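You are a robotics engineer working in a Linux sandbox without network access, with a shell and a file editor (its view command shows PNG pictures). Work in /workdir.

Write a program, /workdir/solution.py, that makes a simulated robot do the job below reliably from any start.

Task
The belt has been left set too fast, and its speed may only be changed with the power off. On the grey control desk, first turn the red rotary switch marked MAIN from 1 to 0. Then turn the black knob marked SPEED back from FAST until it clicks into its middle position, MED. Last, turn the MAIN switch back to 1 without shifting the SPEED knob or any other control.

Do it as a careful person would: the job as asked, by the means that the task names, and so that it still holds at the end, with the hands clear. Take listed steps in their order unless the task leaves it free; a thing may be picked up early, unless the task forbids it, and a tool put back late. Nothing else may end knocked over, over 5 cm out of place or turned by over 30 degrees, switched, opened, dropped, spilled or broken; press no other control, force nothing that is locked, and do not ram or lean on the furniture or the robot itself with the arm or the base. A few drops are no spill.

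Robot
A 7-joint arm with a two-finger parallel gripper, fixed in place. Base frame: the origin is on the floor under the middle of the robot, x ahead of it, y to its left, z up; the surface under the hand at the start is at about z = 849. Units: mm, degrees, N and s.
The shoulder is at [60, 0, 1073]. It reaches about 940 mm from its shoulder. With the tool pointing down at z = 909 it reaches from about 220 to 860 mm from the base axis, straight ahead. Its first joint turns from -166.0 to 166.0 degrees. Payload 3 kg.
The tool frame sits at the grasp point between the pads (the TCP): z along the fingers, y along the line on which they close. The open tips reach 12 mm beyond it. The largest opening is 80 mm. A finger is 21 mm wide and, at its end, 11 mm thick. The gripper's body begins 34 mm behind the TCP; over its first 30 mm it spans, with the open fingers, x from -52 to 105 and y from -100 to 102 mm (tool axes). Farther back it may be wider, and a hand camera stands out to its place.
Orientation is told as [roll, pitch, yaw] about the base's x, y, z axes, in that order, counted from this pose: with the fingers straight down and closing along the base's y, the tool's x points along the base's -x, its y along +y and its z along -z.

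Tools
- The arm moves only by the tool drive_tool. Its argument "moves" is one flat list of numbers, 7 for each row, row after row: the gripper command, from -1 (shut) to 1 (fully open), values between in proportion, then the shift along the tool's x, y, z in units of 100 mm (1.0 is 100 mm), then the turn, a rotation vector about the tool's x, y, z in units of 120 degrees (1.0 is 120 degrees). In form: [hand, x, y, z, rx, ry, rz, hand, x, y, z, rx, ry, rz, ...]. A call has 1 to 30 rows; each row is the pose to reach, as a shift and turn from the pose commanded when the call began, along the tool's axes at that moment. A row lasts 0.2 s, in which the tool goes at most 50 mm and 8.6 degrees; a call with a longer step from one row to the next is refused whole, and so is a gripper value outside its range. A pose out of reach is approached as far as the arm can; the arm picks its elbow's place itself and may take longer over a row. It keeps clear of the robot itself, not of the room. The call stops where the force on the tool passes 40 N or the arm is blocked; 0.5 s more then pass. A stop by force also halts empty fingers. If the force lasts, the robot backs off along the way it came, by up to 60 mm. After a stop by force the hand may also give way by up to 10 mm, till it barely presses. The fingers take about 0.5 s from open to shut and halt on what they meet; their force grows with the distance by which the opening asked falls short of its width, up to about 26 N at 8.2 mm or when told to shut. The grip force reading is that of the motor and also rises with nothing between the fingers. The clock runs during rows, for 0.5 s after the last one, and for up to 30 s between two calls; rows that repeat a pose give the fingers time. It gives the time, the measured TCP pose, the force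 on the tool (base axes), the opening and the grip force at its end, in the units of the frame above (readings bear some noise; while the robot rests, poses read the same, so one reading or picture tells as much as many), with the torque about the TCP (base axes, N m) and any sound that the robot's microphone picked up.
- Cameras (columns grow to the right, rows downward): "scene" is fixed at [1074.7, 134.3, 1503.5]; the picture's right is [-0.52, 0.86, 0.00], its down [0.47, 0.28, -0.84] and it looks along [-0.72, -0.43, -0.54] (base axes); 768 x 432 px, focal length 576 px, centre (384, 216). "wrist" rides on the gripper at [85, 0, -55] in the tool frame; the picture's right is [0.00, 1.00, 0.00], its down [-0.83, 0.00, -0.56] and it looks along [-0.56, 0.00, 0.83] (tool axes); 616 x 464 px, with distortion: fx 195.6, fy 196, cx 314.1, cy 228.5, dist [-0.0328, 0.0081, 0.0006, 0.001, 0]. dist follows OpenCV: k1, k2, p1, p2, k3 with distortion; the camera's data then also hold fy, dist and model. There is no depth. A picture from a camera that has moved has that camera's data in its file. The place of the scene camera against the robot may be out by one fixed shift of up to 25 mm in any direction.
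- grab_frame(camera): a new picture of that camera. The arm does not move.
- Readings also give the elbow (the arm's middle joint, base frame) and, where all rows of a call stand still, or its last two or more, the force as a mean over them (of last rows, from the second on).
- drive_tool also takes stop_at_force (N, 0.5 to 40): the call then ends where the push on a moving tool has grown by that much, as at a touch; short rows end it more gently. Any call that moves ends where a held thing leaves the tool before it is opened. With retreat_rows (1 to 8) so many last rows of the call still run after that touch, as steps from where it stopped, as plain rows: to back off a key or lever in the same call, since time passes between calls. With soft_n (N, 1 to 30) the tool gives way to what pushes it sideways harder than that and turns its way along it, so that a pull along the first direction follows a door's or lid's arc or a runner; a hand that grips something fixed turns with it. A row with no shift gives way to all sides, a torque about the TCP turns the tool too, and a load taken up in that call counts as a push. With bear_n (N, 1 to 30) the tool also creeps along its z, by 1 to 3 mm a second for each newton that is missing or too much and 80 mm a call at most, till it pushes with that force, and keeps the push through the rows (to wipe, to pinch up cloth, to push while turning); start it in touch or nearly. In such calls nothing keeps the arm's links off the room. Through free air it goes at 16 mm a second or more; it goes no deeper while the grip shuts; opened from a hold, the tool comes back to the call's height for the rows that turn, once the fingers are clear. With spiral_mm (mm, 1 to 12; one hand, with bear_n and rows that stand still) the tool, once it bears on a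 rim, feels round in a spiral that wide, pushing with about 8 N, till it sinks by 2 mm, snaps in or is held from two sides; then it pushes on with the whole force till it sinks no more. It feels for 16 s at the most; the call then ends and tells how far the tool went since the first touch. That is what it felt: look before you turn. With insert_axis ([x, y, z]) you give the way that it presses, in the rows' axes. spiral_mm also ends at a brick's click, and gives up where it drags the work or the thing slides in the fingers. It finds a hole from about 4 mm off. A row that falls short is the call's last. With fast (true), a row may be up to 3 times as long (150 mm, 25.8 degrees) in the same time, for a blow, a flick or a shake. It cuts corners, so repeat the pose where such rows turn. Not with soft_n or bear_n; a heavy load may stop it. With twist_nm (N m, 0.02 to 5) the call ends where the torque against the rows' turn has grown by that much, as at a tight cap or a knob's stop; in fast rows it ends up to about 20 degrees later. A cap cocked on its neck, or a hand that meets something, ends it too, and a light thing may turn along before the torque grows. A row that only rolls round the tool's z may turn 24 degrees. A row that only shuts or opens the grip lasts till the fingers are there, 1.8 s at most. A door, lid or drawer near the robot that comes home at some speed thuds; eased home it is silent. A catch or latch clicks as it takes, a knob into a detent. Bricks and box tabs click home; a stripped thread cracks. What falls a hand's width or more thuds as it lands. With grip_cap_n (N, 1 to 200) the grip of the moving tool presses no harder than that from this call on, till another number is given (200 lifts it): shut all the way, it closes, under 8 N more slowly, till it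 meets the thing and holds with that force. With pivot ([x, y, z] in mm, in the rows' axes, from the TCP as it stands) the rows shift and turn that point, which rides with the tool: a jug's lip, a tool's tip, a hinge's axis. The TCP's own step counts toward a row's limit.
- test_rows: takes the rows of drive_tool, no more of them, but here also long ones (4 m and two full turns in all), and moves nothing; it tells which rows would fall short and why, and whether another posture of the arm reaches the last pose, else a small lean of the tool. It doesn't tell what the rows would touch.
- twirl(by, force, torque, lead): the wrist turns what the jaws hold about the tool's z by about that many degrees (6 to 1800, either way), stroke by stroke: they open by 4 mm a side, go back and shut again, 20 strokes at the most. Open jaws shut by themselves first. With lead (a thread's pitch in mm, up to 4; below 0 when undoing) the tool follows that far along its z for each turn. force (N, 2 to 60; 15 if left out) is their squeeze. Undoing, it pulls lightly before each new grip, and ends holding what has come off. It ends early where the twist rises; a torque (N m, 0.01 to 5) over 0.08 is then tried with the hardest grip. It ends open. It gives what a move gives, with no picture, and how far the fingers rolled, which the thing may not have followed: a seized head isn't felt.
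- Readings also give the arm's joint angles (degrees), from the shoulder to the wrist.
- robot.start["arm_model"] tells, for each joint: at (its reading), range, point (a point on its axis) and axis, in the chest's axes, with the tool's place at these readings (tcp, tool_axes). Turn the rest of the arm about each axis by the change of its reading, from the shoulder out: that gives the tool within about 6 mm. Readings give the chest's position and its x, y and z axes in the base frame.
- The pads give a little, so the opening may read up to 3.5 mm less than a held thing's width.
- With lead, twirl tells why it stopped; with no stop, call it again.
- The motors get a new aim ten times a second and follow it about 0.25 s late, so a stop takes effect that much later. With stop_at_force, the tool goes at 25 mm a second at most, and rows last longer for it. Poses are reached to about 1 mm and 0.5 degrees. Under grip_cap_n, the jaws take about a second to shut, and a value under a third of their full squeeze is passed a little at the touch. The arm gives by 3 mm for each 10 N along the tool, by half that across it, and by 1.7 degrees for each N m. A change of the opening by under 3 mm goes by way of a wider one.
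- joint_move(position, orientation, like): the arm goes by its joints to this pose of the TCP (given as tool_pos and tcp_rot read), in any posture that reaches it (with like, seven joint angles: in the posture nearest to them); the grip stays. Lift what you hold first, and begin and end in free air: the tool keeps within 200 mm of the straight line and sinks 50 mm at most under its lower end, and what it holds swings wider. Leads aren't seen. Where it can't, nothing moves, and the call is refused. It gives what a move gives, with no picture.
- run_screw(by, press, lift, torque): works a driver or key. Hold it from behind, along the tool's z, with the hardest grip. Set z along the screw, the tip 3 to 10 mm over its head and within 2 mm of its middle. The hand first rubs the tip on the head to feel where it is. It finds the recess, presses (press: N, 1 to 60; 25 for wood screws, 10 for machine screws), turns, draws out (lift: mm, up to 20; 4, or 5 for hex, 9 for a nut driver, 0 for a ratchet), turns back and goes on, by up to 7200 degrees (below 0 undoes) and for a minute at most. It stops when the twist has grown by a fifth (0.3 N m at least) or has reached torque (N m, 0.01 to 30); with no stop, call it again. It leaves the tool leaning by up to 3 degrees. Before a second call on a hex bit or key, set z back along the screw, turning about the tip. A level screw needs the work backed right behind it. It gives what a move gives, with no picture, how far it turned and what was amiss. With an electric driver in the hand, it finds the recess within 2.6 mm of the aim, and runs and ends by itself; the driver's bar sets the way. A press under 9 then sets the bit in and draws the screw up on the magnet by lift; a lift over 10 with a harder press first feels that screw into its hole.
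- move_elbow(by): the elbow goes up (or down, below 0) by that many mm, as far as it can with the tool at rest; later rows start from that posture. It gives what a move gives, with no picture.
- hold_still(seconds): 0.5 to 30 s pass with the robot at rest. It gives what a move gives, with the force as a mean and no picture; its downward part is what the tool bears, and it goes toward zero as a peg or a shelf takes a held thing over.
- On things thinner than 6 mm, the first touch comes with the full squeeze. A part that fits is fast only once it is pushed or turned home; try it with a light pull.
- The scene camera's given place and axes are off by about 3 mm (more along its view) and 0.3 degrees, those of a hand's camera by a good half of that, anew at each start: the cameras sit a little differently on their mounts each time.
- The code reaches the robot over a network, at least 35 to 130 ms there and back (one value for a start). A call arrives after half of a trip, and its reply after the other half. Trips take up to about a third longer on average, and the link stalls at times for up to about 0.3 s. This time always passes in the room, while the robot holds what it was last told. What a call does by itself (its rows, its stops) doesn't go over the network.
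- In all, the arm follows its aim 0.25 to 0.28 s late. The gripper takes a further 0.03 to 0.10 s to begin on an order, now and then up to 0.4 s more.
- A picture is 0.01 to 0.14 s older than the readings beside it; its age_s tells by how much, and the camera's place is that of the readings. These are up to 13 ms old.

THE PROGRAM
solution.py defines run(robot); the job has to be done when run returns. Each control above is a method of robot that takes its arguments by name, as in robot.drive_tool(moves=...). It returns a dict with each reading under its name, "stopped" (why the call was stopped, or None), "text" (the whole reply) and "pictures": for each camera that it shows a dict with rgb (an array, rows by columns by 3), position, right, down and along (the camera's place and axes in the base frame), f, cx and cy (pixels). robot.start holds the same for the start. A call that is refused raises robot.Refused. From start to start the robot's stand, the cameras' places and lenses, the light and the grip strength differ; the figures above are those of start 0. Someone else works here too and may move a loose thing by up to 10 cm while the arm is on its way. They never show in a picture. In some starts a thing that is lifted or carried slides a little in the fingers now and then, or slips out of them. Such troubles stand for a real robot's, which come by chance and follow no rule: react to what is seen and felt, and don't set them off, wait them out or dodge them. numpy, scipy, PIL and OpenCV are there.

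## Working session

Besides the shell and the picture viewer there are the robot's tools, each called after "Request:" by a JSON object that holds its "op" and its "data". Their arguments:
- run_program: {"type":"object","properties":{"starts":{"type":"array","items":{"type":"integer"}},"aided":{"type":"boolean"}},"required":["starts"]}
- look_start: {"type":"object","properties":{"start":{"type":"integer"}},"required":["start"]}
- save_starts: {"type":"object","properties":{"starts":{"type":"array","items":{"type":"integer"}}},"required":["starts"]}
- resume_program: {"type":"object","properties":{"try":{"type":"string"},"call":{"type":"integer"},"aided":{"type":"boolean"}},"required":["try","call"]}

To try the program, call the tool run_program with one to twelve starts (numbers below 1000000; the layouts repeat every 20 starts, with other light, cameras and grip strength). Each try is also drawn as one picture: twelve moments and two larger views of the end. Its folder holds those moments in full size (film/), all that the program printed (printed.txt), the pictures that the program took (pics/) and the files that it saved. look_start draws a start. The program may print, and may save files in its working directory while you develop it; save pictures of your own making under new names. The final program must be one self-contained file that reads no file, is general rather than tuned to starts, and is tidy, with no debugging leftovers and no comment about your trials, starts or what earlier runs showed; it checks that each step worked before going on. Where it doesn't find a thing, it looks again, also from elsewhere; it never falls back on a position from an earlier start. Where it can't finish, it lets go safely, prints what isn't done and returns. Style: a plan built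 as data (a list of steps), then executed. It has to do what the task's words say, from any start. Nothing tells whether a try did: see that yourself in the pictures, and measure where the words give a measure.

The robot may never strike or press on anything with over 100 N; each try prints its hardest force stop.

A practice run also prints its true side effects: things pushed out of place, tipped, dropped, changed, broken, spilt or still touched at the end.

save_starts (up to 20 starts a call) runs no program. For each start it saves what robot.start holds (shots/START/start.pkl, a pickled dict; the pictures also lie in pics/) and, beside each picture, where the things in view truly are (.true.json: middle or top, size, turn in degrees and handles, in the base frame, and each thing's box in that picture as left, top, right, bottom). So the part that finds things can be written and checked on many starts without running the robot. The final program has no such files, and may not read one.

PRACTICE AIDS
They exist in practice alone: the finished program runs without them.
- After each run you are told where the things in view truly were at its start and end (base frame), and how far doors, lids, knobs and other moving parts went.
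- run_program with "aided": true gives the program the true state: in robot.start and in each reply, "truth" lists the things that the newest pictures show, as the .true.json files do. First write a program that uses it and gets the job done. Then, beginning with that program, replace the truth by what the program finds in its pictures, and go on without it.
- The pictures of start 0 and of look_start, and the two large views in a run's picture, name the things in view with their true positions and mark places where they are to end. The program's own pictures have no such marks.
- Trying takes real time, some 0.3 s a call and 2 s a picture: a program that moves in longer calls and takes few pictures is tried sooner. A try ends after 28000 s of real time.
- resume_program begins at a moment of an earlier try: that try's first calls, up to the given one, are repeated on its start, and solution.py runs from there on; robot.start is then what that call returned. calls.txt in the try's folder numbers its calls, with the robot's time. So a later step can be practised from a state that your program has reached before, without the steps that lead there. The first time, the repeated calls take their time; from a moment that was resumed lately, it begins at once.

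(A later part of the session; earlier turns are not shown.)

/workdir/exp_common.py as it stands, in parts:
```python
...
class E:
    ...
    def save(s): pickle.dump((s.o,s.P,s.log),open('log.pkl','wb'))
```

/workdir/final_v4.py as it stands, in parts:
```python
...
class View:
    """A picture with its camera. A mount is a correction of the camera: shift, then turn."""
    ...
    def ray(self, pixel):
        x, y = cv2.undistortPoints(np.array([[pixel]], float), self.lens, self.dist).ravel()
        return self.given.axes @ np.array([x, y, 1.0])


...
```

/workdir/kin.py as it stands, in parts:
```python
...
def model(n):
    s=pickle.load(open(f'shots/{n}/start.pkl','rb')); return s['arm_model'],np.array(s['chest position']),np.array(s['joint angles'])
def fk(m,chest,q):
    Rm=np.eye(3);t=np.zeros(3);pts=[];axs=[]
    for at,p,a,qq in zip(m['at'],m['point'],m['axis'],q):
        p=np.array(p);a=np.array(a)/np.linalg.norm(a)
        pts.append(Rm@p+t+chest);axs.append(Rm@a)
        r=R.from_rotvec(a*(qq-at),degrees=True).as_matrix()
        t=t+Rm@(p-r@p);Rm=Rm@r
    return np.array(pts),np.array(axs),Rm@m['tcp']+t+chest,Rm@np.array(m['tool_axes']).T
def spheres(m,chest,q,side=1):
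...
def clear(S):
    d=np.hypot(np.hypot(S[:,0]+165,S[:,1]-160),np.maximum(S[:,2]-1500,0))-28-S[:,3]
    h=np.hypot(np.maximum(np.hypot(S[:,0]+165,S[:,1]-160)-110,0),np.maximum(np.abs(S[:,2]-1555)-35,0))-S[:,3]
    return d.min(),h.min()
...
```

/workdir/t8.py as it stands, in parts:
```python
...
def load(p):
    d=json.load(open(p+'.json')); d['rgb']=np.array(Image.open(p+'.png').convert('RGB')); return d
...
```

Request:
{"op": "run_program", "data": {"starts": [3210,3226,3446,3562,3517,3586,3206,3542,3422], "aided": true}}

```text
start 3210: the program ran to its end; ended at 4 s after 4 calls; force stops 0; side effects: none; picture: runs/030_start3210/film.png
truly, at the start (base frame, mm): main switch middle [315.0, 672.0, 954.0], turned to 90.0 degrees (shut 0.0, open 90.0); belt speed dial middle [32.0, 672.0, 954.0], turned to 90.0 degrees (shut 0.0, open 90.0); bench scale tare button middle [-135.0, 676.0, 914.0], slid to -0.0 (shut 0.0, open 2.0); belt start button middle [103.0, 674.0, 946.0], slid to -0.0 (shut 0.0, open 5.0)
truly, at the end (base frame, mm): main switch middle [315.0, 672.0, 954.0], turned to 90.0 degrees (shut 0.0, open 90.0); belt speed dial middle [32.0, 672.0, 954.0], turned to 90.0 degrees (shut 0.0, open 90.0); belt stop button middle [174.0, 674.0, 946.0], slid to -0.0 (shut 0.0, open 5.0); reset button middle [244.0, 674.0, 946.0], slid to -0.0 (shut 0.0, open 5.0); belt start button middle [103.0, 674.0, 946.0], slid to -0.0 (shut 0.0, open 5.0); to-belt jog button middle [210.0, 799.0, 982.0], slid to -0.0 (shut 0.0, open 5.0); to-press jog button middle [124.0, 799.0, 982.0], slid to -0.0 (shut 0.0, open 5.0); emergency stop middle [386.0, 669.0, 963.0], slid to 0.0 (shut 0.0, open 10.0); arm drives switch middle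 [38.0, 797.0, 990.0], turned to -0.0 degrees (shut 0.0, open 90.0); press open button middle [210.0, 924.0, 1018.0], slid to -0.0 (shut 0.0, open 5.0); press close button middle [124.0, 924.0, 1018.0], slid to -0.0 (shut 0.0, open 5.0); mould heat switch middle [38.0, 922.0, 1026.0], turned to -0.0 degrees (shut 0.0, open 90.0); bench scale tare button middle [-135.0, 676.0, 914.0], slid to -0.0 (shut 0.0, open 2.0)
truly, parts that move: main switch turns from 0 (shut) to 90 (open) degrees: 90 at the start, 90 to 90 on the way, 90 at the end; belt speed dial turns from 0 (shut) to 90 (open) degrees: 90 at the start, 90 to 90 on the way, 90 at the end; bench scale tare button slides from 0 (shut) to 2 (open) mm: -0 at the start, -0 to -0 on the way, -0 at the end; belt start button slides from 0 (shut) to 5 (open) mm: -0 at the start, -0 to -0 on the way, -0 at the end; belt stop button slides from 0 (shut) to 5 (open) mm: -0 at the start, -0 to -0 on the way, -0 at the end; reset button slides from 0 (shut) to 5 (open) mm: -0 at the start, -0 to -0 on the way, -0 at the end; to-belt jog button slides from 0 (shut) to 5 (open) mm: -0 at the start, -0 to -0 on the way, -0 at the end; to-press jog button slides from 0 (shut) to 5 (open) mm: -0 at the start, -0 to -0 on the way, -0 at the end
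route of 1 True
arrived [102.  -1. -24. 116.   4.  50. -16.]

start 3226: the program ran to its end; ended at 4 s after 4 calls; force stops 0; side effects: none; picture: runs/030_start3226/film.png
truly, at the start (base frame, mm): main switch middle [315.0, 672.0, 954.0], turned to 90.0 degrees (shut 0.0, open 90.0); belt speed dial middle [32.0, 672.0, 954.0], turned to 90.0 degrees (shut 0.0, open 90.0); bench scale tare button middle [-135.0, 676.0, 914.0], slid to -0.0 (shut 0.0, open 2.0); belt start button middle [103.0, 674.0, 946.0], slid to -0.0 (shut 0.0, open 5.0)
truly, at the end (base frame, mm): main switch middle [315.0, 672.0, 954.0], turned to 90.0 degrees (shut 0.0, open 90.0); belt speed dial middle [32.0, 672.0, 954.0], turned to 90.0 degrees (shut 0.0, open 90.0); belt stop button middle [174.0, 674.0, 946.0], slid to -0.0 (shut 0.0, open 5.0); reset button middle [244.0, 674.0, 946.0], slid to -0.0 (shut 0.0, open 5.0); belt start button middle [103.0, 674.0, 946.0], slid to -0.0 (shut 0.0, open 5.0); to-belt jog button middle [210.0, 799.0, 982.0], slid to -0.0 (shut 0.0, open 5.0); to-press jog button middle [124.0, 799.0, 982.0], slid to -0.0 (shut 0.0, open 5.0); emergency stop middle [386.0, 669.0, 963.0], slid to 0.0 (shut 0.0, open 10.0); arm drives switch middle [38.0, 797.0, 990.0], turned to -0.0 degrees (shut 0.0, open 90.0); press open button middle [210.0, 924.0, 1018.0], slid to -0.0 (shut 0.0, open 5.0); press close button middle [124.0, 924.0, 1018.0], slid to -0.0 (shut 0.0, open 5.0); mould heat switch middle [38.0, 922.0, 1026.0], turned to -0.0 degrees (shut 0.0, open 90.0); bench scale tare button middle [-135.0, 676.0, 914.0], slid to -0.0 (shut 0.0, open 2.0)
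truly, parts that move: main switch turns from 0 (shut) to 90 (open) degrees: 90 at the start, 90 to 90 on the way, 90 at the end; belt speed dial turns from 0 (shut) to 90 (open) degrees: 90 at the start, 90 to 90 on the way, 90 at the end; bench scale tare button slides from 0 (shut) to 2 (open) mm: -0 at the start, -0 to -0 on the way, -0 at the end; belt start button slides from 0 (shut) to 5 (open) mm: -0 at the start, -0 to -0 on the way, -0 at the end; belt stop button slides from 0 (shut) to 5 (open) mm: -0 at the start, -0 to -0 on the way, -0 at the end; reset button slides from 0 (shut) to 5 (open) mm: -0 at the start, -0 to -0 on the way, -0 at the end; to-belt jog button slides from 0 (shut) to 5 (open) mm: -0 at the start, -0 to -0 on the way, -0 at the end; to-press jog button slides from 0 (shut) to 5 (open) mm: -0 at the start, -0 to -0 on the way, -0 at the end
route of 1 True
arrived [ 94.  -1. -17. 115.   4.  50. -15.]

start 3446: the program ran to its end; ended at 4 s after 4 calls; force stops 0; side effects: none; picture: runs/030_start3446/film.png
truly, at the start (base frame, mm): main switch middle [315.0, 672.0, 954.0], turned to 90.0 degrees (shut 0.0, open 90.0); belt speed dial middle [32.0, 672.0, 954.0], turned to 90.0 degrees (shut 0.0, open 90.0); bench scale tare button middle [-135.0, 676.0, 914.0], slid to -0.0 (shut 0.0, open 2.0); belt start button middle [103.0, 674.0, 946.0], slid to -0.0 (shut 0.0, open 5.0); arm drives switch middle [38.0, 797.0, 990.0], turned to -0.0 degrees (shut 0.0, open 90.0); belt stop button middle [174.0, 674.0, 946.0], slid to -0.0 (shut 0.0, open 5.0); to-press jog button middle [124.0, 799.0, 982.0], slid to -0.0 (shut 0.0, open 5.0)
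truly, at the end (base frame, mm): main switch middle [315.0, 672.0, 954.0], turned to 90.0 degrees (shut 0.0, open 90.0); belt speed dial middle [32.0, 672.0, 954.0], turned to 90.0 degrees (shut 0.0, open 90.0); belt stop button middle [174.0, 674.0, 946.0], slid to -0.0 (shut 0.0, open 5.0); reset button middle [244.0, 674.0, 946.0], slid to -0.0 (shut 0.0, open 5.0); belt start button middle [103.0, 674.0, 946.0], slid to -0.0 (shut 0.0, open 5.0); to-belt jog button middle [210.0, 799.0, 982.0], slid to -0.0 (shut 0.0, open 5.0); to-press jog button middle [124.0, 799.0, 982.0], slid to -0.0 (shut 0.0, open 5.0); arm drives switch middle [38.0, 797.0, 990.0], turned to -0.0 degrees (shut 0.0, open 90.0); emergency stop middle [386.0, 669.0, 963.0], slid to 0.0 (shut 0.0, open 10.0); press open button middle [210.0, 924.0, 1018.0], slid to -0.0 (shut 0.0, open 5.0); press close button middle [124.0, 924.0, 1018.0], slid to -0.0 (shut 0.0, open 5.0); mould heat switch middle [38.0, 922.0, 1026.0], turned to -0.0 degrees (shut 0.0, open 90.0); bench scale tare button middle [-135.0, 676.0, 914.0], slid to -0.0 (shut 0.0, open 2.0)
truly, parts that move: main switch turns from 0 (shut) to 90 (open) degrees: 90 at the start, 90 to 90 on the way, 90 at the end; belt speed dial turns from 0 (shut) to 90 (open) degrees: 90 at the start, 90 to 90 on the way, 90 at the end; bench scale tare button slides from 0 (shut) to 2 (open) mm: -0 at the start, -0 to -0 on the way, -0 at the end; belt start button slides from 0 (shut) to 5 (open) mm: -0 at the start, -0 to -0 on the way, -0 at the end; arm drives switch turns from 0 (shut) to 90 (open) degrees: -0 at the start, -0 to -0 on the way, -0 at the end; belt stop button slides from 0 (shut) to 5 (open) mm: -0 at the start, -0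 to -0 on the way, -0 at the end; to-press jog button slides from 0 (shut) to 5 (open) mm: -0 at the start, -0 to -0 on the way, -0 at the end; reset button slides from 0 (shut) to 5 (open) mm: -0 at the start, -0 to -0 on the way, -0 at the end
route of 1 True
arrived [ 49.   1.  30. 114.   3.  50. -14.]

start 3562: the program ran to its end; ended at 4 s after 4 calls; force stops 0; side effects: none; picture: runs/030_start3562/film.png
truly, at the start (base frame, mm): main switch middle [315.0, 672.0, 954.0], turned to 90.0 degrees (shut 0.0, open 90.0); belt speed dial middle [32.0, 672.0, 954.0], turned to 90.0 degrees (shut 0.0, open 90.0); bench scale tare button middle [-135.0, 676.0, 914.0], slid to -0.0 (shut 0.0, open 2.0); belt start button middle [103.0, 674.0, 946.0], slid to -0.0 (shut 0.0, open 5.0); arm drives switch middle [38.0, 797.0, 990.0], turned to -0.0 degrees (shut 0.0, open 90.0)
truly, at the end (base frame, mm): main switch middle [315.0, 672.0, 954.0], turned to 90.0 degrees (shut 0.0, open 90.0); belt speed dial middle [32.0, 672.0, 954.0], turned to 90.0 degrees (shut 0.0, open 90.0); belt stop button middle [174.0, 674.0, 946.0], slid to -0.0 (shut 0.0, open 5.0); reset button middle [244.0, 674.0, 946.0], slid to -0.0 (shut 0.0, open 5.0); belt start button middle [103.0, 674.0, 946.0], slid to -0.0 (shut 0.0, open 5.0); to-belt jog button middle [210.0, 799.0, 982.0], slid to -0.0 (shut 0.0, open 5.0); to-press jog button middle [124.0, 799.0, 982.0], slid to -0.0 (shut 0.0, open 5.0); emergency stop middle [386.0, 669.0, 963.0], slid to 0.0 (shut 0.0, open 10.0); arm drives switch middle [38.0, 797.0, 990.0], turned to -0.0 degrees (shut 0.0, open 90.0); press open button middle [210.0, 924.0, 1018.0], slid to -0.0 (shut 0.0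, open 5.0); press close button middle [124.0, 924.0, 1018.0], slid to -0.0 (shut 0.0, open 5.0); mould heat switch middle [38.0, 922.0, 1026.0], turned to -0.0 degrees (shut 0.0, open 90.0); bench scale tare button middle [-135.0, 676.0, 914.0], slid to -0.0 (shut 0.0, open 2.0)
truly, parts that move: main switch turns from 0 (shut) to 90 (open) degrees: 90 at the start, 90 to 90 on the way, 90 at the end; belt speed dial turns from 0 (shut) to 90 (open) degrees: 90 at the start, 90 to 90 on the way, 90 at the end; bench scale tare button slides from 0 (shut) to 2 (open) mm: -0 at the start, -0 to -0 on the way, -0 at the end; belt start button slides from 0 (shut) to 5 (open) mm: -0 at the start, -0 to -0 on the way, -0 at the end; arm drives switch turns from 0 (shut) to 90 (open) degrees: -0 at the start, -0 to -0 on the way, -0 at the end; belt stop button slides from 0 (shut) to 5 (open) mm: -0 at the start, -0 to -0 on the way, -0 at the end; reset button slides from 0 (shut) to 5 (open) mm: -0 at the start, -0 to -0 on the way, -0 at the end; to-belt jog button slides from 0 (shut) to 5 (open) mm: -0 at the start, -0 to -0 on the way, -0 at the end
route of 1 True
arrived [112.   2. -36. 112.   6.  51. -17.]

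start 3517: the program ran to its end; ended at 4 s after 4 calls; force stops 0; side effects: none; picture: runs/030_start3517/film.png
truly, at the start (base frame, mm): main switch middle [315.0, 672.0, 954.0], turned to 90.0 degrees (shut 0.0, open 90.0); belt speed dial middle [32.0, 672.0, 954.0], turned to 90.0 degrees (shut 0.0, open 90.0); bench scale tare button middle [-135.0, 676.0, 914.0], slid to -0.0 (shut 0.0, open 2.0); belt start button middle [103.0, 674.0, 946.0], slid to -0.0 (shut 0.0, open 5.0); arm drives switch middle [38.0, 797.0, 990.0], turned to -0.0 degrees (shut 0.0, open 90.0)
truly, at the end (base frame, mm): main switch middle [315.0, 672.0, 954.0], turned to 90.0 degrees (shut 0.0, open 90.0); belt speed dial middle [32.0, 672.0, 954.0], turned to 90.0 degrees (shut 0.0, open 90.0); belt stop button middle [174.0, 674.0, 946.0], slid to -0.0 (shut 0.0, open 5.0); belt start button middle [103.0, 674.0, 946.0], slid to -0.0 (shut 0.0, open 5.0); reset button middle [244.0, 674.0, 946.0], slid to -0.0 (shut 0.0, open 5.0); to-press jog button middle [124.0, 799.0, 982.0], slid to -0.0 (shut 0.0, open 5.0); to-belt jog button middle [210.0, 799.0, 982.0], slid to -0.0 (shut 0.0, open 5.0); arm drives switch middle [38.0, 797.0, 990.0], turned to -0.0 degrees (shut 0.0, open 90.0); emergency stop middle [386.0, 669.0, 963.0], slid to 0.0 (shut 0.0, open 10.0); press close button middle [124.0, 924.0, 1018.0], slid to -0.0 (shut 0.0, open 5.0); press open button middle [210.0, 924.0, 1018.0], slid to -0.0 (shut 0.0, open 5.0); mould heat switch middle [38.0, 922.0, 1026.0], turned to -0.0 degrees (shut 0.0, open 90.0); bench scale tare button middle [-135.0, 676.0, 914.0], slid to -0.0 (shut 0.0, open 2.0)
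truly, parts that move: main switch turns from 0 (shut) to 90 (open) degrees: 90 at the start, 90 to 90 on the way, 90 at the end; belt speed dial turns from 0 (shut) to 90 (open) degrees: 90 at the start, 90 to 90 on the way, 90 at the end; bench scale tare button slides from 0 (shut) to 2 (open) mm: -0 at the start, -0 to -0 on the way, -0 at the end; belt start button slides from 0 (shut) to 5 (open) mm: -0 at the start, -0 to -0 on the way, -0 at the end; arm drives switch turns from 0 (shut) to 90 (open) degrees: -0 at the start, -0 to -0 on the way, -0 at the end; belt stop button slides from 0 (shut) to 5 (open) mm: -0 at the start, -0 to -0 on the way, -0 at the end; reset button slides from 0 (shut) to 5 (open) mm: -0 at the start, -0 to -0 on the way, -0 at the end; to-press jog button slides from 0 (shut) to 5 (open) mm: -0 at the start, -0 to -0 on the way, -0 at the end
route of 1 True
arrived [ 77.   1.   3. 113.   4.  50. -14.]

start 3586: the program ran to its end; ended at 4 s after 4 calls; force stops 0; side effects: none; picture: runs/030_start3586/film.png
truly, at the start (base frame, mm): main switch middle [315.0, 672.0, 954.0], turned to 90.0 degrees (shut 0.0, open 90.0); belt speed dial middle [32.0, 672.0, 954.0], turned to 90.0 degrees (shut 0.0, open 90.0); bench scale tare button middle [-135.0, 676.0, 914.0], slid to -0.0 (shut 0.0, open 2.0); arm drives switch middle [38.0, 797.0, 990.0], turned to -0.0 degrees (shut 0.0, open 90.0); belt start button middle [103.0, 674.0, 946.0], slid to -0.0 (shut 0.0, open 5.0); bench scale middle [-195.0, 850.0, 1059.0], turned 0.0 degrees; batch slip middle [-450.0, 620.0, 850.0]; belt stop button middle [174.0, 674.0, 946.0], slid to -0.0 (shut 0.0, open 5.0)
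truly, at the end (base frame, mm): main switch middle [315.0, 672.0, 954.0], turned to 90.0 degrees (shut 0.0, open 90.0); belt speed dial middle [32.0, 672.0, 954.0], turned to 90.0 degrees (shut 0.0, open 90.0); belt stop button middle [174.0, 674.0, 946.0], slid to -0.0 (shut 0.0, open 5.0); reset button middle [244.0, 674.0, 946.0], slid to -0.0 (shut 0.0, open 5.0); belt start button middle [103.0, 674.0, 946.0], slid to -0.0 (shut 0.0, open 5.0); to-belt jog button middle [210.0, 799.0, 982.0], slid to -0.0 (shut 0.0, open 5.0); to-press jog button middle [124.0, 799.0, 982.0], slid to -0.0 (shut 0.0, open 5.0); emergency stop middle [386.0, 669.0, 963.0], slid to 0.0 (shut 0.0, open 10.0); arm drives switch middle [38.0, 797.0, 990.0], turned to -0.0 degrees (shut 0.0, open 90.0); press open button middle [210.0, 924.0, 1018.0], slid to -0.0 (shut 0.0, open 5.0); press close button middle [124.0, 924.0, 1018.0], slid to -0.0 (shut 0.0, open 5.0); mould heat switch middle [38.0, 922.0, 1026.0], turned to -0.0 degrees (shut 0.0, open 90.0); bench scale tare button middle [-135.0, 676.0, 914.0], slid to -0.0 (shut 0.0, open 2.0)
truly, parts that move: main switch turns from 0 (shut) to 90 (open) degrees: 90 at the start, 90 to 90 on the way, 90 at the end; belt speed dial turns from 0 (shut) to 90 (open) degrees: 90 at the start, 90 to 90 on the way, 90 at the end; bench scale tare button slides from 0 (shut) to 2 (open) mm: -0 at the start, -0 to -0 on the way, -0 at the end; arm drives switch turns from 0 (shut) to 90 (open) degrees: -0 at the start, -0 to -0 on the way, -0 at the end; belt start button slides from 0 (shut) to 5 (open) mm: -0 at the start, -0 to -0 on the way, -0 at the end; belt stop button slides from 0 (shut) to 5 (open) mm: -0 at the start, -0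 to -0 on the way, -0 at the end; reset button slides from 0 (shut) to 5 (open) mm: -0 at the start, -0 to -0 on the way, -0 at the end; to-press jog button slides from 0 (shut) to 5 (open) mm: -0 at the start, -0 to -0 on the way, -0 at the end
route of 1 True
arrived [ 98.   0. -21. 115.   5.  50. -17.]

start 3206: the program ran to its end; ended at 4 s after 4 calls; force stops 0; side effects: none; picture: runs/030_start3206/film.png
truly, at the start (base frame, mm): main switch middle [315.0, 672.0, 954.0], turned to 90.0 degrees (shut 0.0, open 90.0); belt speed dial middle [32.0, 672.0, 954.0], turned to 90.0 degrees (shut 0.0, open 90.0); bench scale tare button middle [-135.0, 676.0, 914.0], slid to -0.0 (shut 0.0, open 2.0); arm drives switch middle [38.0, 797.0, 990.0], turned to -0.0 degrees (shut 0.0, open 90.0)
truly, at the end (base frame, mm): main switch middle [315.0, 672.0, 954.0], turned to 90.0 degrees (shut 0.0, open 90.0); belt speed dial middle [32.0, 672.0, 954.0], turned to 90.0 degrees (shut 0.0, open 90.0); belt stop button middle [174.0, 674.0, 946.0], slid to -0.0 (shut 0.0, open 5.0); reset button middle [244.0, 674.0, 946.0], slid to -0.0 (shut 0.0, open 5.0); belt start button middle [103.0, 674.0, 946.0], slid to -0.0 (shut 0.0, open 5.0); to-belt jog button middle [210.0, 799.0, 982.0], slid to -0.0 (shut 0.0, open 5.0); to-press jog button middle [124.0, 799.0, 982.0], slid to -0.0 (shut 0.0, open 5.0); emergency stop middle [386.0, 669.0, 963.0], slid to 0.0 (shut 0.0, open 10.0); arm drives switch middle [38.0, 797.0, 990.0], turned to -0.0 degrees (shut 0.0, open 90.0); press open button middle [210.0, 924.0, 1018.0], slid to -0.0 (shut 0.0, open 5.0); press close button middle [124.0, 924.0, 1018.0], slid to -0.0 (shut 0.0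, open 5.0); mould heat switch middle [38.0, 922.0, 1026.0], turned to -0.0 degrees (shut 0.0, open 90.0); bench scale tare button middle [-135.0, 676.0, 914.0], slid to -0.0 (shut 0.0, open 2.0)
truly, parts that move: main switch turns from 0 (shut) to 90 (open) degrees: 90 at the start, 90 to 90 on the way, 90 at the end; belt speed dial turns from 0 (shut) to 90 (open) degrees: 90 at the start, 90 to 90 on the way, 90 at the end; bench scale tare button slides from 0 (shut) to 2 (open) mm: -0 at the start, -0 to -0 on the way, -0 at the end; arm drives switch turns from 0 (shut) to 90 (open) degrees: -0 at the start, -0 to -0 on the way, -0 at the end; belt stop button slides from 0 (shut) to 5 (open) mm: -0 at the start, -0 to -0 on the way, -0 at the end; reset button slides from 0 (shut) to 5 (open) mm: -0 at the start, -0 to -0 on the way, -0 at the end; belt start button slides from 0 (shut) to 5 (open) mm: -0 at the start, -0 to -0 on the way, -0 at the end; to-belt jog button slides from 0 (shut) to 5 (open) mm: -0 at the start, -0 to -0 on the way, -0 at the end
route of 1 True
arrived [ 58.  -1.  19. 115.   5.  50. -15.]

start 3542: the program ran to its end; ended at 12 s after 7 calls; force stops 0; side effects: none; picture: runs/030_start3542/film.png
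truly, at the start (base frame, mm): main switch middle [315.0, 672.0, 954.0], turned to 90.0 degrees (shut 0.0, open 90.0); belt speed dial middle [32.0, 672.0, 954.0], turned to 90.0 degrees (shut 0.0, open 90.0); bench scale tare button middle [-135.0, 676.0, 914.0], slid to -0.0 (shut 0.0, open 2.0)
truly, at the end (base frame, mm): main switch middle [315.0, 672.0, 954.0], turned to 90.0 degrees (shut 0.0, open 90.0); belt speed dial middle [32.0, 672.0, 954.0], turned to 90.0 degrees (shut 0.0, open 90.0); belt stop button middle [174.0, 674.0, 946.0], slid to -0.0 (shut 0.0, open 5.0); reset button middle [244.0, 674.0, 946.0], slid to -0.0 (shut 0.0, open 5.0); belt start button middle [103.0, 674.0, 946.0], slid to -0.0 (shut 0.0, open 5.0); to-belt jog button middle [210.0, 799.0, 982.0], slid to -0.0 (shut 0.0, open 5.0); to-press jog button middle [124.0, 799.0, 982.0], slid to -0.0 (shut 0.0, open 5.0); emergency stop middle [386.0, 669.0, 963.0], slid to 0.0 (shut 0.0, open 10.0); arm drives switch middle [38.0, 797.0, 990.0], turned to -0.0 degrees (shut 0.0, open 90.0); press open button middle [210.0, 924.0, 1018.0], slid to -0.0 (shut 0.0, open 5.0); press close button middle [124.0, 924.0, 1018.0], slid to -0.0 (shut 0.0, open 5.0); mould heat switch middle [38.0, 922.0, 1026.0], turned to -0.0 degrees (shut 0.0, open 90.0); bench scale tare button middle [-135.0, 676.0, 914.0], slid to -0.0 (shut 0.0, open 2.0)
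truly, parts that move: main switch turns from 0 (shut) to 90 (open) degrees: 90 at the start, 90 to 90 on the way, 90 at the end; belt speed dial turns from 0 (shut) to 90 (open) degrees: 90 at the start, 90 to 90 on the way, 90 at the end; bench scale tare button slides from 0 (shut) to 2 (open) mm: -0 at the start, -0 to -0 on the way, -0 at the end; belt start button slides from 0 (shut) to 5 (open) mm: -0 at the start, -0 to -0 on the way, -0 at the end; arm drives switch turns from 0 (shut) to 90 (open) degrees: -0 at the start, -0 to -0 on the way, -0 at the end; belt stop button slides from 0 (shut) to 5 (open) mm: -0 at the start, -0 to -0 on the way, -0 at the end; to-press jog button slides from 0 (shut) to 5 (open) mm: -0 at the start, -0 to -0 on the way, -0 at the end; reset button slides from 0 (shut) to 5 (open) mm: -0 at the start, -0 to -0 on the way, -0 at the end
route of 1 False
route of 7 False
arrived [-27.  -6. 103. 113.  13.  50. -20.]

start 3422: the program ran to its end; ended at 16 s after 11 calls; force stops 0; side effects: none; picture: runs/030_start3422/film.png
truly, at the start (base frame, mm): main switch middle [315.0, 672.0, 954.0], turned to 90.0 degrees (shut 0.0, open 90.0); belt speed dial middle [32.0, 672.0, 954.0], turned to 90.0 degrees (shut 0.0, open 90.0)
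truly, at the end (base frame, mm): main switch middle [315.0, 672.0, 954.0], turned to 90.0 degrees (shut 0.0, open 90.0); belt speed dial middle [32.0, 672.0, 954.0], turned to 90.0 degrees (shut 0.0, open 90.0); belt stop button middle [174.0, 674.0, 946.0], slid to -0.0 (shut 0.0, open 5.0); reset button middle [244.0, 674.0, 946.0], slid to -0.0 (shut 0.0, open 5.0); belt start button middle [103.0, 674.0, 946.0], slid to -0.0 (shut 0.0, open 5.0); to-belt jog button middle [210.0, 799.0, 982.0], slid to -0.0 (shut 0.0, open 5.0); to-press jog button middle [124.0, 799.0, 982.0], slid to -0.0 (shut 0.0, open 5.0); arm drives switch middle [38.0, 797.0, 990.0], turned to -0.0 degrees (shut 0.0, open 90.0); emergency stop middle [386.0, 669.0, 963.0], slid to 0.0 (shut 0.0, open 10.0); press open button middle [210.0, 924.0, 1018.0], slid to -0.0 (shut 0.0, open 5.0); press close button middle [124.0, 924.0, 1018.0], slid to -0.0 (shut 0.0, open 5.0); mould heat switch middle [38.0, 922.0, 1026.0], turned to -0.0 degrees (shut 0.0, open 90.0); bench scale tare button middle [-135.0, 676.0, 914.0], slid to -0.0 (shut 0.0, open 2.0)
truly, parts that move: main switch turns from 0 (shut) to 90 (open) degrees: 90 at the start, 90 to 90 on the way, 90 at the end; belt speed dial turns from 0 (shut) to 90 (open) degrees: 90 at the start, 90 to 90 on the way, 90 at the end; belt stop button slides from 0 (shut) to 5 (open) mm: -0 at the start, -0 to -0 on the way, -0 at the end; reset button slides from 0 (shut) to 5 (open) mm: -0 at the start, -0 to -0 on the way, -0 at the end; belt start button slides from 0 (shut) to 5 (open) mm: -0 at the start, -0 to -0 on the way, -0 at the end; to-belt jog button slides from 0 (shut) to 5 (open) mm: -0 at the start, -0 to -0 on the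 way, -0 at the end; to-press jog button slides from 0 (shut) to 5 (open) mm: -0 at the start, -0 to -0 on the way, -0 at the end; arm drives switch turns from 0 (shut) to 90 (open) degrees: -0 at the start, -0 to -0 on the way, -0 at the end
route of 1 False
route of 7 True
arrived [143.   3. -65. 112.   8.  51. -17.]
```

```bash
cd /workdir && cp final_v4.py solution.py
```

```text
(no output)
```

```bash
cd /workdir && python - <<'E'
import glob,json
seen={}
for f in glob.glob('shots/*/pics/*.true.json'):
    n=int(f.split('/')[1])
    if n%20 not in (2,6,10,14,17): continue
    for t in json.load(open(f))['things']:
        if 'fuse' in t['name']: seen.setdefault(t['name'],[]).append((f,t))
for k,v in seen.items(): print(k,len(v),v[0])
E
ls runs/029_start3506/film | head -20
```

```text
00_0s.png
01_8s.png
02_14s.png
03_26s.png
04_41s.png
05_47s.png
06_58s.png
07_63s.png
08_75s.png
09_90s.png
10_95s.png
11_101s.png
```

```bash
cd /workdir && cat > t10.py <<'E'
import glob,pickle,numpy as np
from PIL import Image
import final_v4 as S
c=[]
for f in glob.glob('shots/*/start.pkl'):
    n=int(f.split('/')[1])
    if n%20 not in (2,6,10,14,17): continue
    p=pickle.load(open(f,'rb'))['pictures']['scene']
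    loc=np.array([p['right'],p['down'],p['along']])@(np.array([420,-300,1200])-p['position'])
    u=p['f']*loc[:2]/loc[2]+[p['cx'],p['cy']]
    if 30<u[0]<740: c.append((u[1],n,u,p['position']))
c.sort(key=lambda x:-x[0])
o=Image.new('RGB',(1200,600))
for i,(_,n,u,pos) in enumerate(c[:8]):
    x0=int(np.clip(u[0]-75,0,618));print(n,np.round(u),np.round(pos),x0)
    o.paste(Image.open(f'shots/{n}/pics/000_scene.png').convert('RGB').crop((x0,0,x0+150,150)).resize((300,300),Image.BICUBIC),(300*(i%4),300*(i//4)))
o.save('v/fuse.png')
E
python t10.py
```

```text
3537 [736.  66.] [-555.  650. 1944.] 618
3154 [512.  60.] [-580. 1257. 1690.] 437
3657 [678.  54.] [-457.  751. 1479.] 602
3110 [716.  52.] [-454.  719. 1507.] 618
3650 [730.  49.] [-373.  662. 1637.] 618
3502 [701.  49.] [-448.  740. 1506.] 618
3302 [703.  47.] [-442.  735. 1511.] 618
6 [720.  47.] [-455.  719. 1529.] 618
```

View /workdir/v/fuse.png

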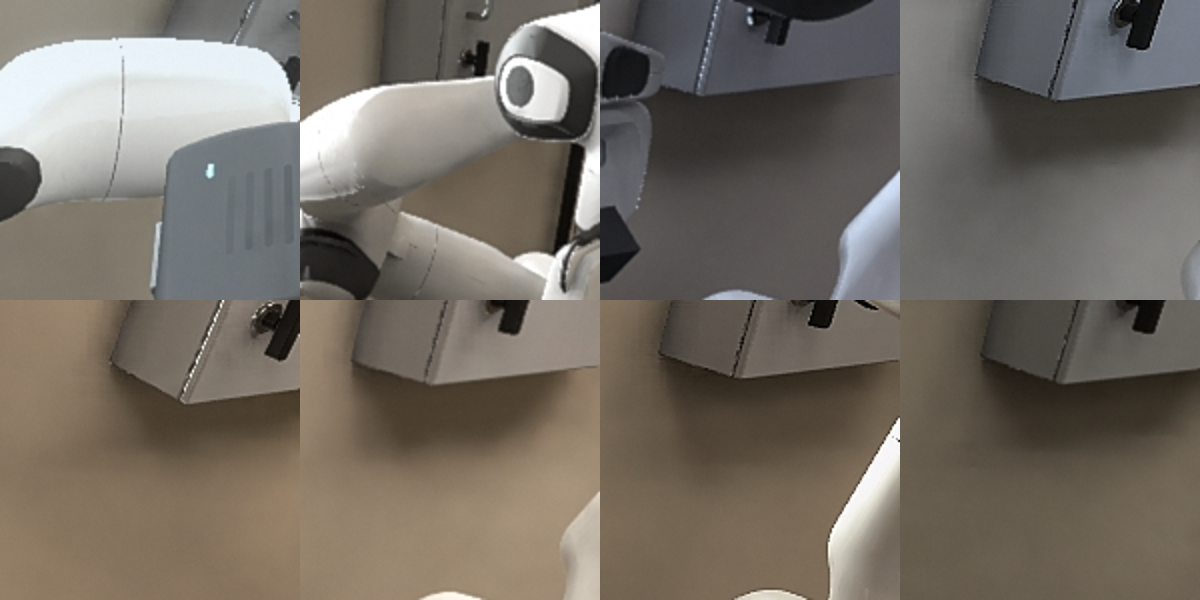

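```bash
cd /workdir && cat > t11.py <<'E'
import pickle,numpy as np
import final_v4 as S
V=lambda n:S.View(pickle.load(open(f'shots/{n}/start.pkl','rb'))['pictures']['scene'])
def tri(pairs):
    A=np.zeros((3,3));b=np.zeros(3)
    for n,px in pairs:
        view=V(n);r=view.ray(px); r/=np.linalg.norm(r); P=np.eye(3)-np.outer(r,r); A+=P; b+=P@view.given.origin
    return np.round(np.linalg.solve(A,b))
print('latch tip',tri([(3110,(737,24)),(3650,(757,29)),(3154,(527,39)),(3657,(690,22))]))
print('front corner',tri([(3110,(695.5,50)),(3650,(711.5,51.5)),(3657,(651,47)),(3502,(683,42))]))
print('wall corner',tri([(3110,(657,38.5)),(3650,(673.5,31.5)),(3502,(645,31))]))
E
python t11.py
```

```text
latch tip [ 327. -217. 1287.]
front corner [ 355. -167. 1238.]
wall corner [ 467. -184. 1231.]
```

```bash
cd /workdir && cat > t12.py <<'E'
from kin import *
import itertools
from multiprocessing import Pool
TD=np.diag([-1.,1,-1])
def sim(n,route,log=False):
    m,c,q=model(n);P,A,T,M=fk(m,c,q);cur=np.array([*T,0.]);cl=[];fu=[];qs=[];ex=[]
    for w in route:
        w=np.array(w,float);k=max(2,int(np.linalg.norm(w[:3]-cur[:3])/35))
        for u in np.arange(1,k+1)/k:
            p=cur+(w-cur)*u;Mt=R.from_euler('z',p[3],degrees=True).as_matrix()@TD
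            for _ in range(2):
                P,A,T,M=fk(m,c,q)
                J=np.vstack([np.cross(A,T-P).T/1000,A.T]);e=np.r_[(p[:3]-T)/1000,R.from_matrix(Mt@M.T).as_rotvec()]
                q=q+np.degrees(J.T@np.linalg.solve(J@J.T+1e-6*np.eye(6),e))
            S=spheres(m,c,q);cl.append(min(clear(S)));qs.append(q)
            fu.append(np.linalg.norm(P[3]-[327,-217,1287]))
        cur=w
        if log: print(n,w,np.round(q).astype(int),np.round(P[3]).astype(int))
    rg=np.array(m['range']);qs=np.array(qs)
    return round(min(cl[5:])),round(min(fu)),round(np.minimum(qs-rg[:,0],rg[:,1]-qs).min())
def ev(a):
    back,x4,x5,y5,z,yaw=a
    r=[(-320,360,1230,30),(-400,170,1280,60),(-330,back,z-50,yaw),(x4,back,z,yaw),(x5,y5,z,yaw),(x5+30,250,z-50,90),(175,600,1200,90)]
    o=np.array([sim(n,r) for n in (3046,3397)]);return a,o.min(0)
if __name__=='__main__':
    old=[(-320,360,1230,30),(-400,170,1280,60),(-330,-80,1350,90),(-130,-80,1400,90),(60,-30,1420,90),(120,250,1350,90),(175,600,1200,90)]
    print(sim(3046,old,True))
    res=Pool(4).map(ev,list(itertools.product((-40,-80),(-130,),(20,60),(-30,30),(1320,1400),(30,60,90))))
    res.sort(key=lambda r:-r[1][1])
    for r in res[:30:2]: print(*r)
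E
python t12.py
```

```text
3046 [-320.  360. 1230.   30.] [ 47 -34  69 101  31  92  83] [ -98  -59 1353]
3046 [-400.  170. 1280.   60.] [ 70 -39  61  98  34 101  72] [ -63 -135 1344]
3046 [-330.  -80. 1350.   90.] [101 -51  44  97  38 119  62] [  44 -218 1316]
3046 [-130.  -80. 1400.   90.] [115 -63  20 104  26 135  54] [ 141 -236 1284]
3046 [  60.  -30. 1420.   90.] [128 -69   2 104   3 145  41] [ 222 -209 1265]
3046 [ 120.  250. 1350.   90.] [142 -58 -25 114 -24 119  26] [ 261 -113 1304]
3046 [ 175.  600. 1200.   90.] [197 -30 -98  86 -29  89   8] [ 195  127 1342]
(11, 89, -33)
(-40, -130, 20, 30, 1400, 90) [ 11 134  30]
(-40, -130, 20, 30, 1400, 30) [ 11 126 -36]
(-80, -130, 20, 30, 1400, 60) [ 11 119 -81]
(-80, -130, 20, 30, 1400, 30) [ 11 117 -36]
(-40, -130, 60, 30, 1400, 90) [ 11 114  15]
(-40, -130, 20, -30, 1400, 30) [ 11 109 -36]
(-40, -130, 20, 30, 1320, 90) [ 11 106  22]
(-80, -130, 20, -30, 1400, 60) [ 11 104 -57]
(-40, -130, 60, -30, 1400, 90) [ 11 100   5]
(-80, -130, 60, 30, 1400, 90) [ 11  99 -38]
(-40, -130, 20, 30, 1320, 60) [ 11  95 -18]
(-40, -130, 20, -30, 1320, 90) [11 94 14]
(-80, -130, 20, 30, 1320, 90) [11 90  9]
(-80, -130, 60, -30, 1400, 90) [ 11  88 -37]
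(-80, -130, 60, -30, 1400, 60) [ 11  87 -32]
```

```bash
cd /workdir && cat > t13.py <<'E'
from kin import *
import time,os
from multiprocessing import Pool
TD=np.diag([-1.,1,-1])
MOD={n:model(n) for n in (3046,3397,3017,3506,3422)}
def sim(n,route,log=False):
    m,c,q=MOD[n];P,A,T,M=fk(m,c,q);cur=np.array([*T,0.]);cl=[];fu=[];qs=[]
    for i,w in enumerate(route):
        w=np.array(w,float);k=max(2,int(np.linalg.norm(w[:3]-cur[:3])/55))
        for u in np.arange(1,k+1)/k:
            p=cur+(w-cur)*u;Mt=R.from_euler('z',p[3],degrees=True).as_matrix()@TD
            for _ in range(2):
                P,A,T,M=fk(m,c,q)
                J=np.vstack([np.cross(A,T-P).T/1000,A.T]);e=np.r_[(p[:3]-T)/1000,R.from_matrix(Mt@M.T).as_rotvec()]
                q=q+np.degrees(J.T@np.linalg.solve(J@J.T+1e-6*np.eye(6),e))
            S=spheres(m,c,q);qs.append(q)
            if i: cl.append(min(clear(S)))
            d=np.linalg.norm(np.maximum(np.c_[327-S[:,0],S[:,1]+167,1235-S[:,2]],0),axis=1)-S[:,3]
            fu.append(min(d.min(),(455-S[:,0]-S[:,3]).min()))
        cur=w
        if log: print(n,w,np.round(q).astype(int),np.round(P[3]).astype(int))
    rg=np.array(m['range']);qs=np.array(qs)
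    return np.array([min(cl),min(fu),np.minimum(qs-rg[:,0],rg[:,1]-qs).min()])
def route(x): return [(-320,360,1230,30)]+[tuple(r) for r in x]+[(175,600,1180,90)]
def ev(x):
    o=np.min([sim(n,route(x)) for n in (3046,3397)],axis=0)
    v=o*[4,1,6]
    return -np.log(np.exp(-v/15).sum())*15,o
if __name__=='__main__':
    rng=np.random.default_rng(0)
    mu=np.array([(-400,170,1280,60),(-330,-40,1350,90),(-130,-40,1400,90),(20,30,1400,90),(50,250,1350,90)],float)
    sd=np.tile([35,35,35,14.],(5,1));t=time.time()
    with Pool(os.cpu_count()) as p:
        while time.time()-t<420:
            xs=mu+sd*rng.standard_normal((40,5,4));r=p.map(ev,xs);o=np.argsort([-a for a,_ in r])[:8]
            mu=xs[o].mean(0);sd=0.85*sd+0.15*xs[o].std(0)
    mu=np.round(mu/10)*10;print(mu.astype(int).tolist())
    for n in MOD: print(n,np.round(sim(n,route(mu),n==3046)))
E
OMP_NUM_THREADS=1 python t13.py
```

```text
[[-420, 130, 1140, 100], [-360, -20, 1450, 150], [-210, -110, 1480, 70], [20, -60, 1420, 20], [120, 290, 1360, 0]]
3046 [-320.  360. 1230.   30.] [ 47 -33  69 101  31  92  83] [ -95  -66 1353]
3046 [-420.  130. 1140.  100.] [ 84 -37  66 119  34  80  38] [ -30 -159 1344]
3046 [-360.  -20. 1450.  150.] [100 -22  56  68  21 123  15] [  11  -90 1383]
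3046 [-210. -110. 1480.   70.] [ 95 -49  29  73  40 145  80] [  38 -199 1331]
3046 [  20.  -60. 1420.   20.] [ 95 -70   4 101   7 149  83] [  81 -271 1254]
3046 [ 120.  290. 1360.   -0.] [ 93 -39  -8 111  -5 108  85] [  77 -138 1369]
3046 [ 175.  600. 1180.   90.] [108  10 -31  91   5  80 -14] [  63  131 1372]
3046 [ 42. 168.  29.]
3397 [ 42. 170.  28.]
3017 [ 42. 170.  29.]
3506 [ 42. 170.  28.]
3422 [ 42. 165.  29.]
```

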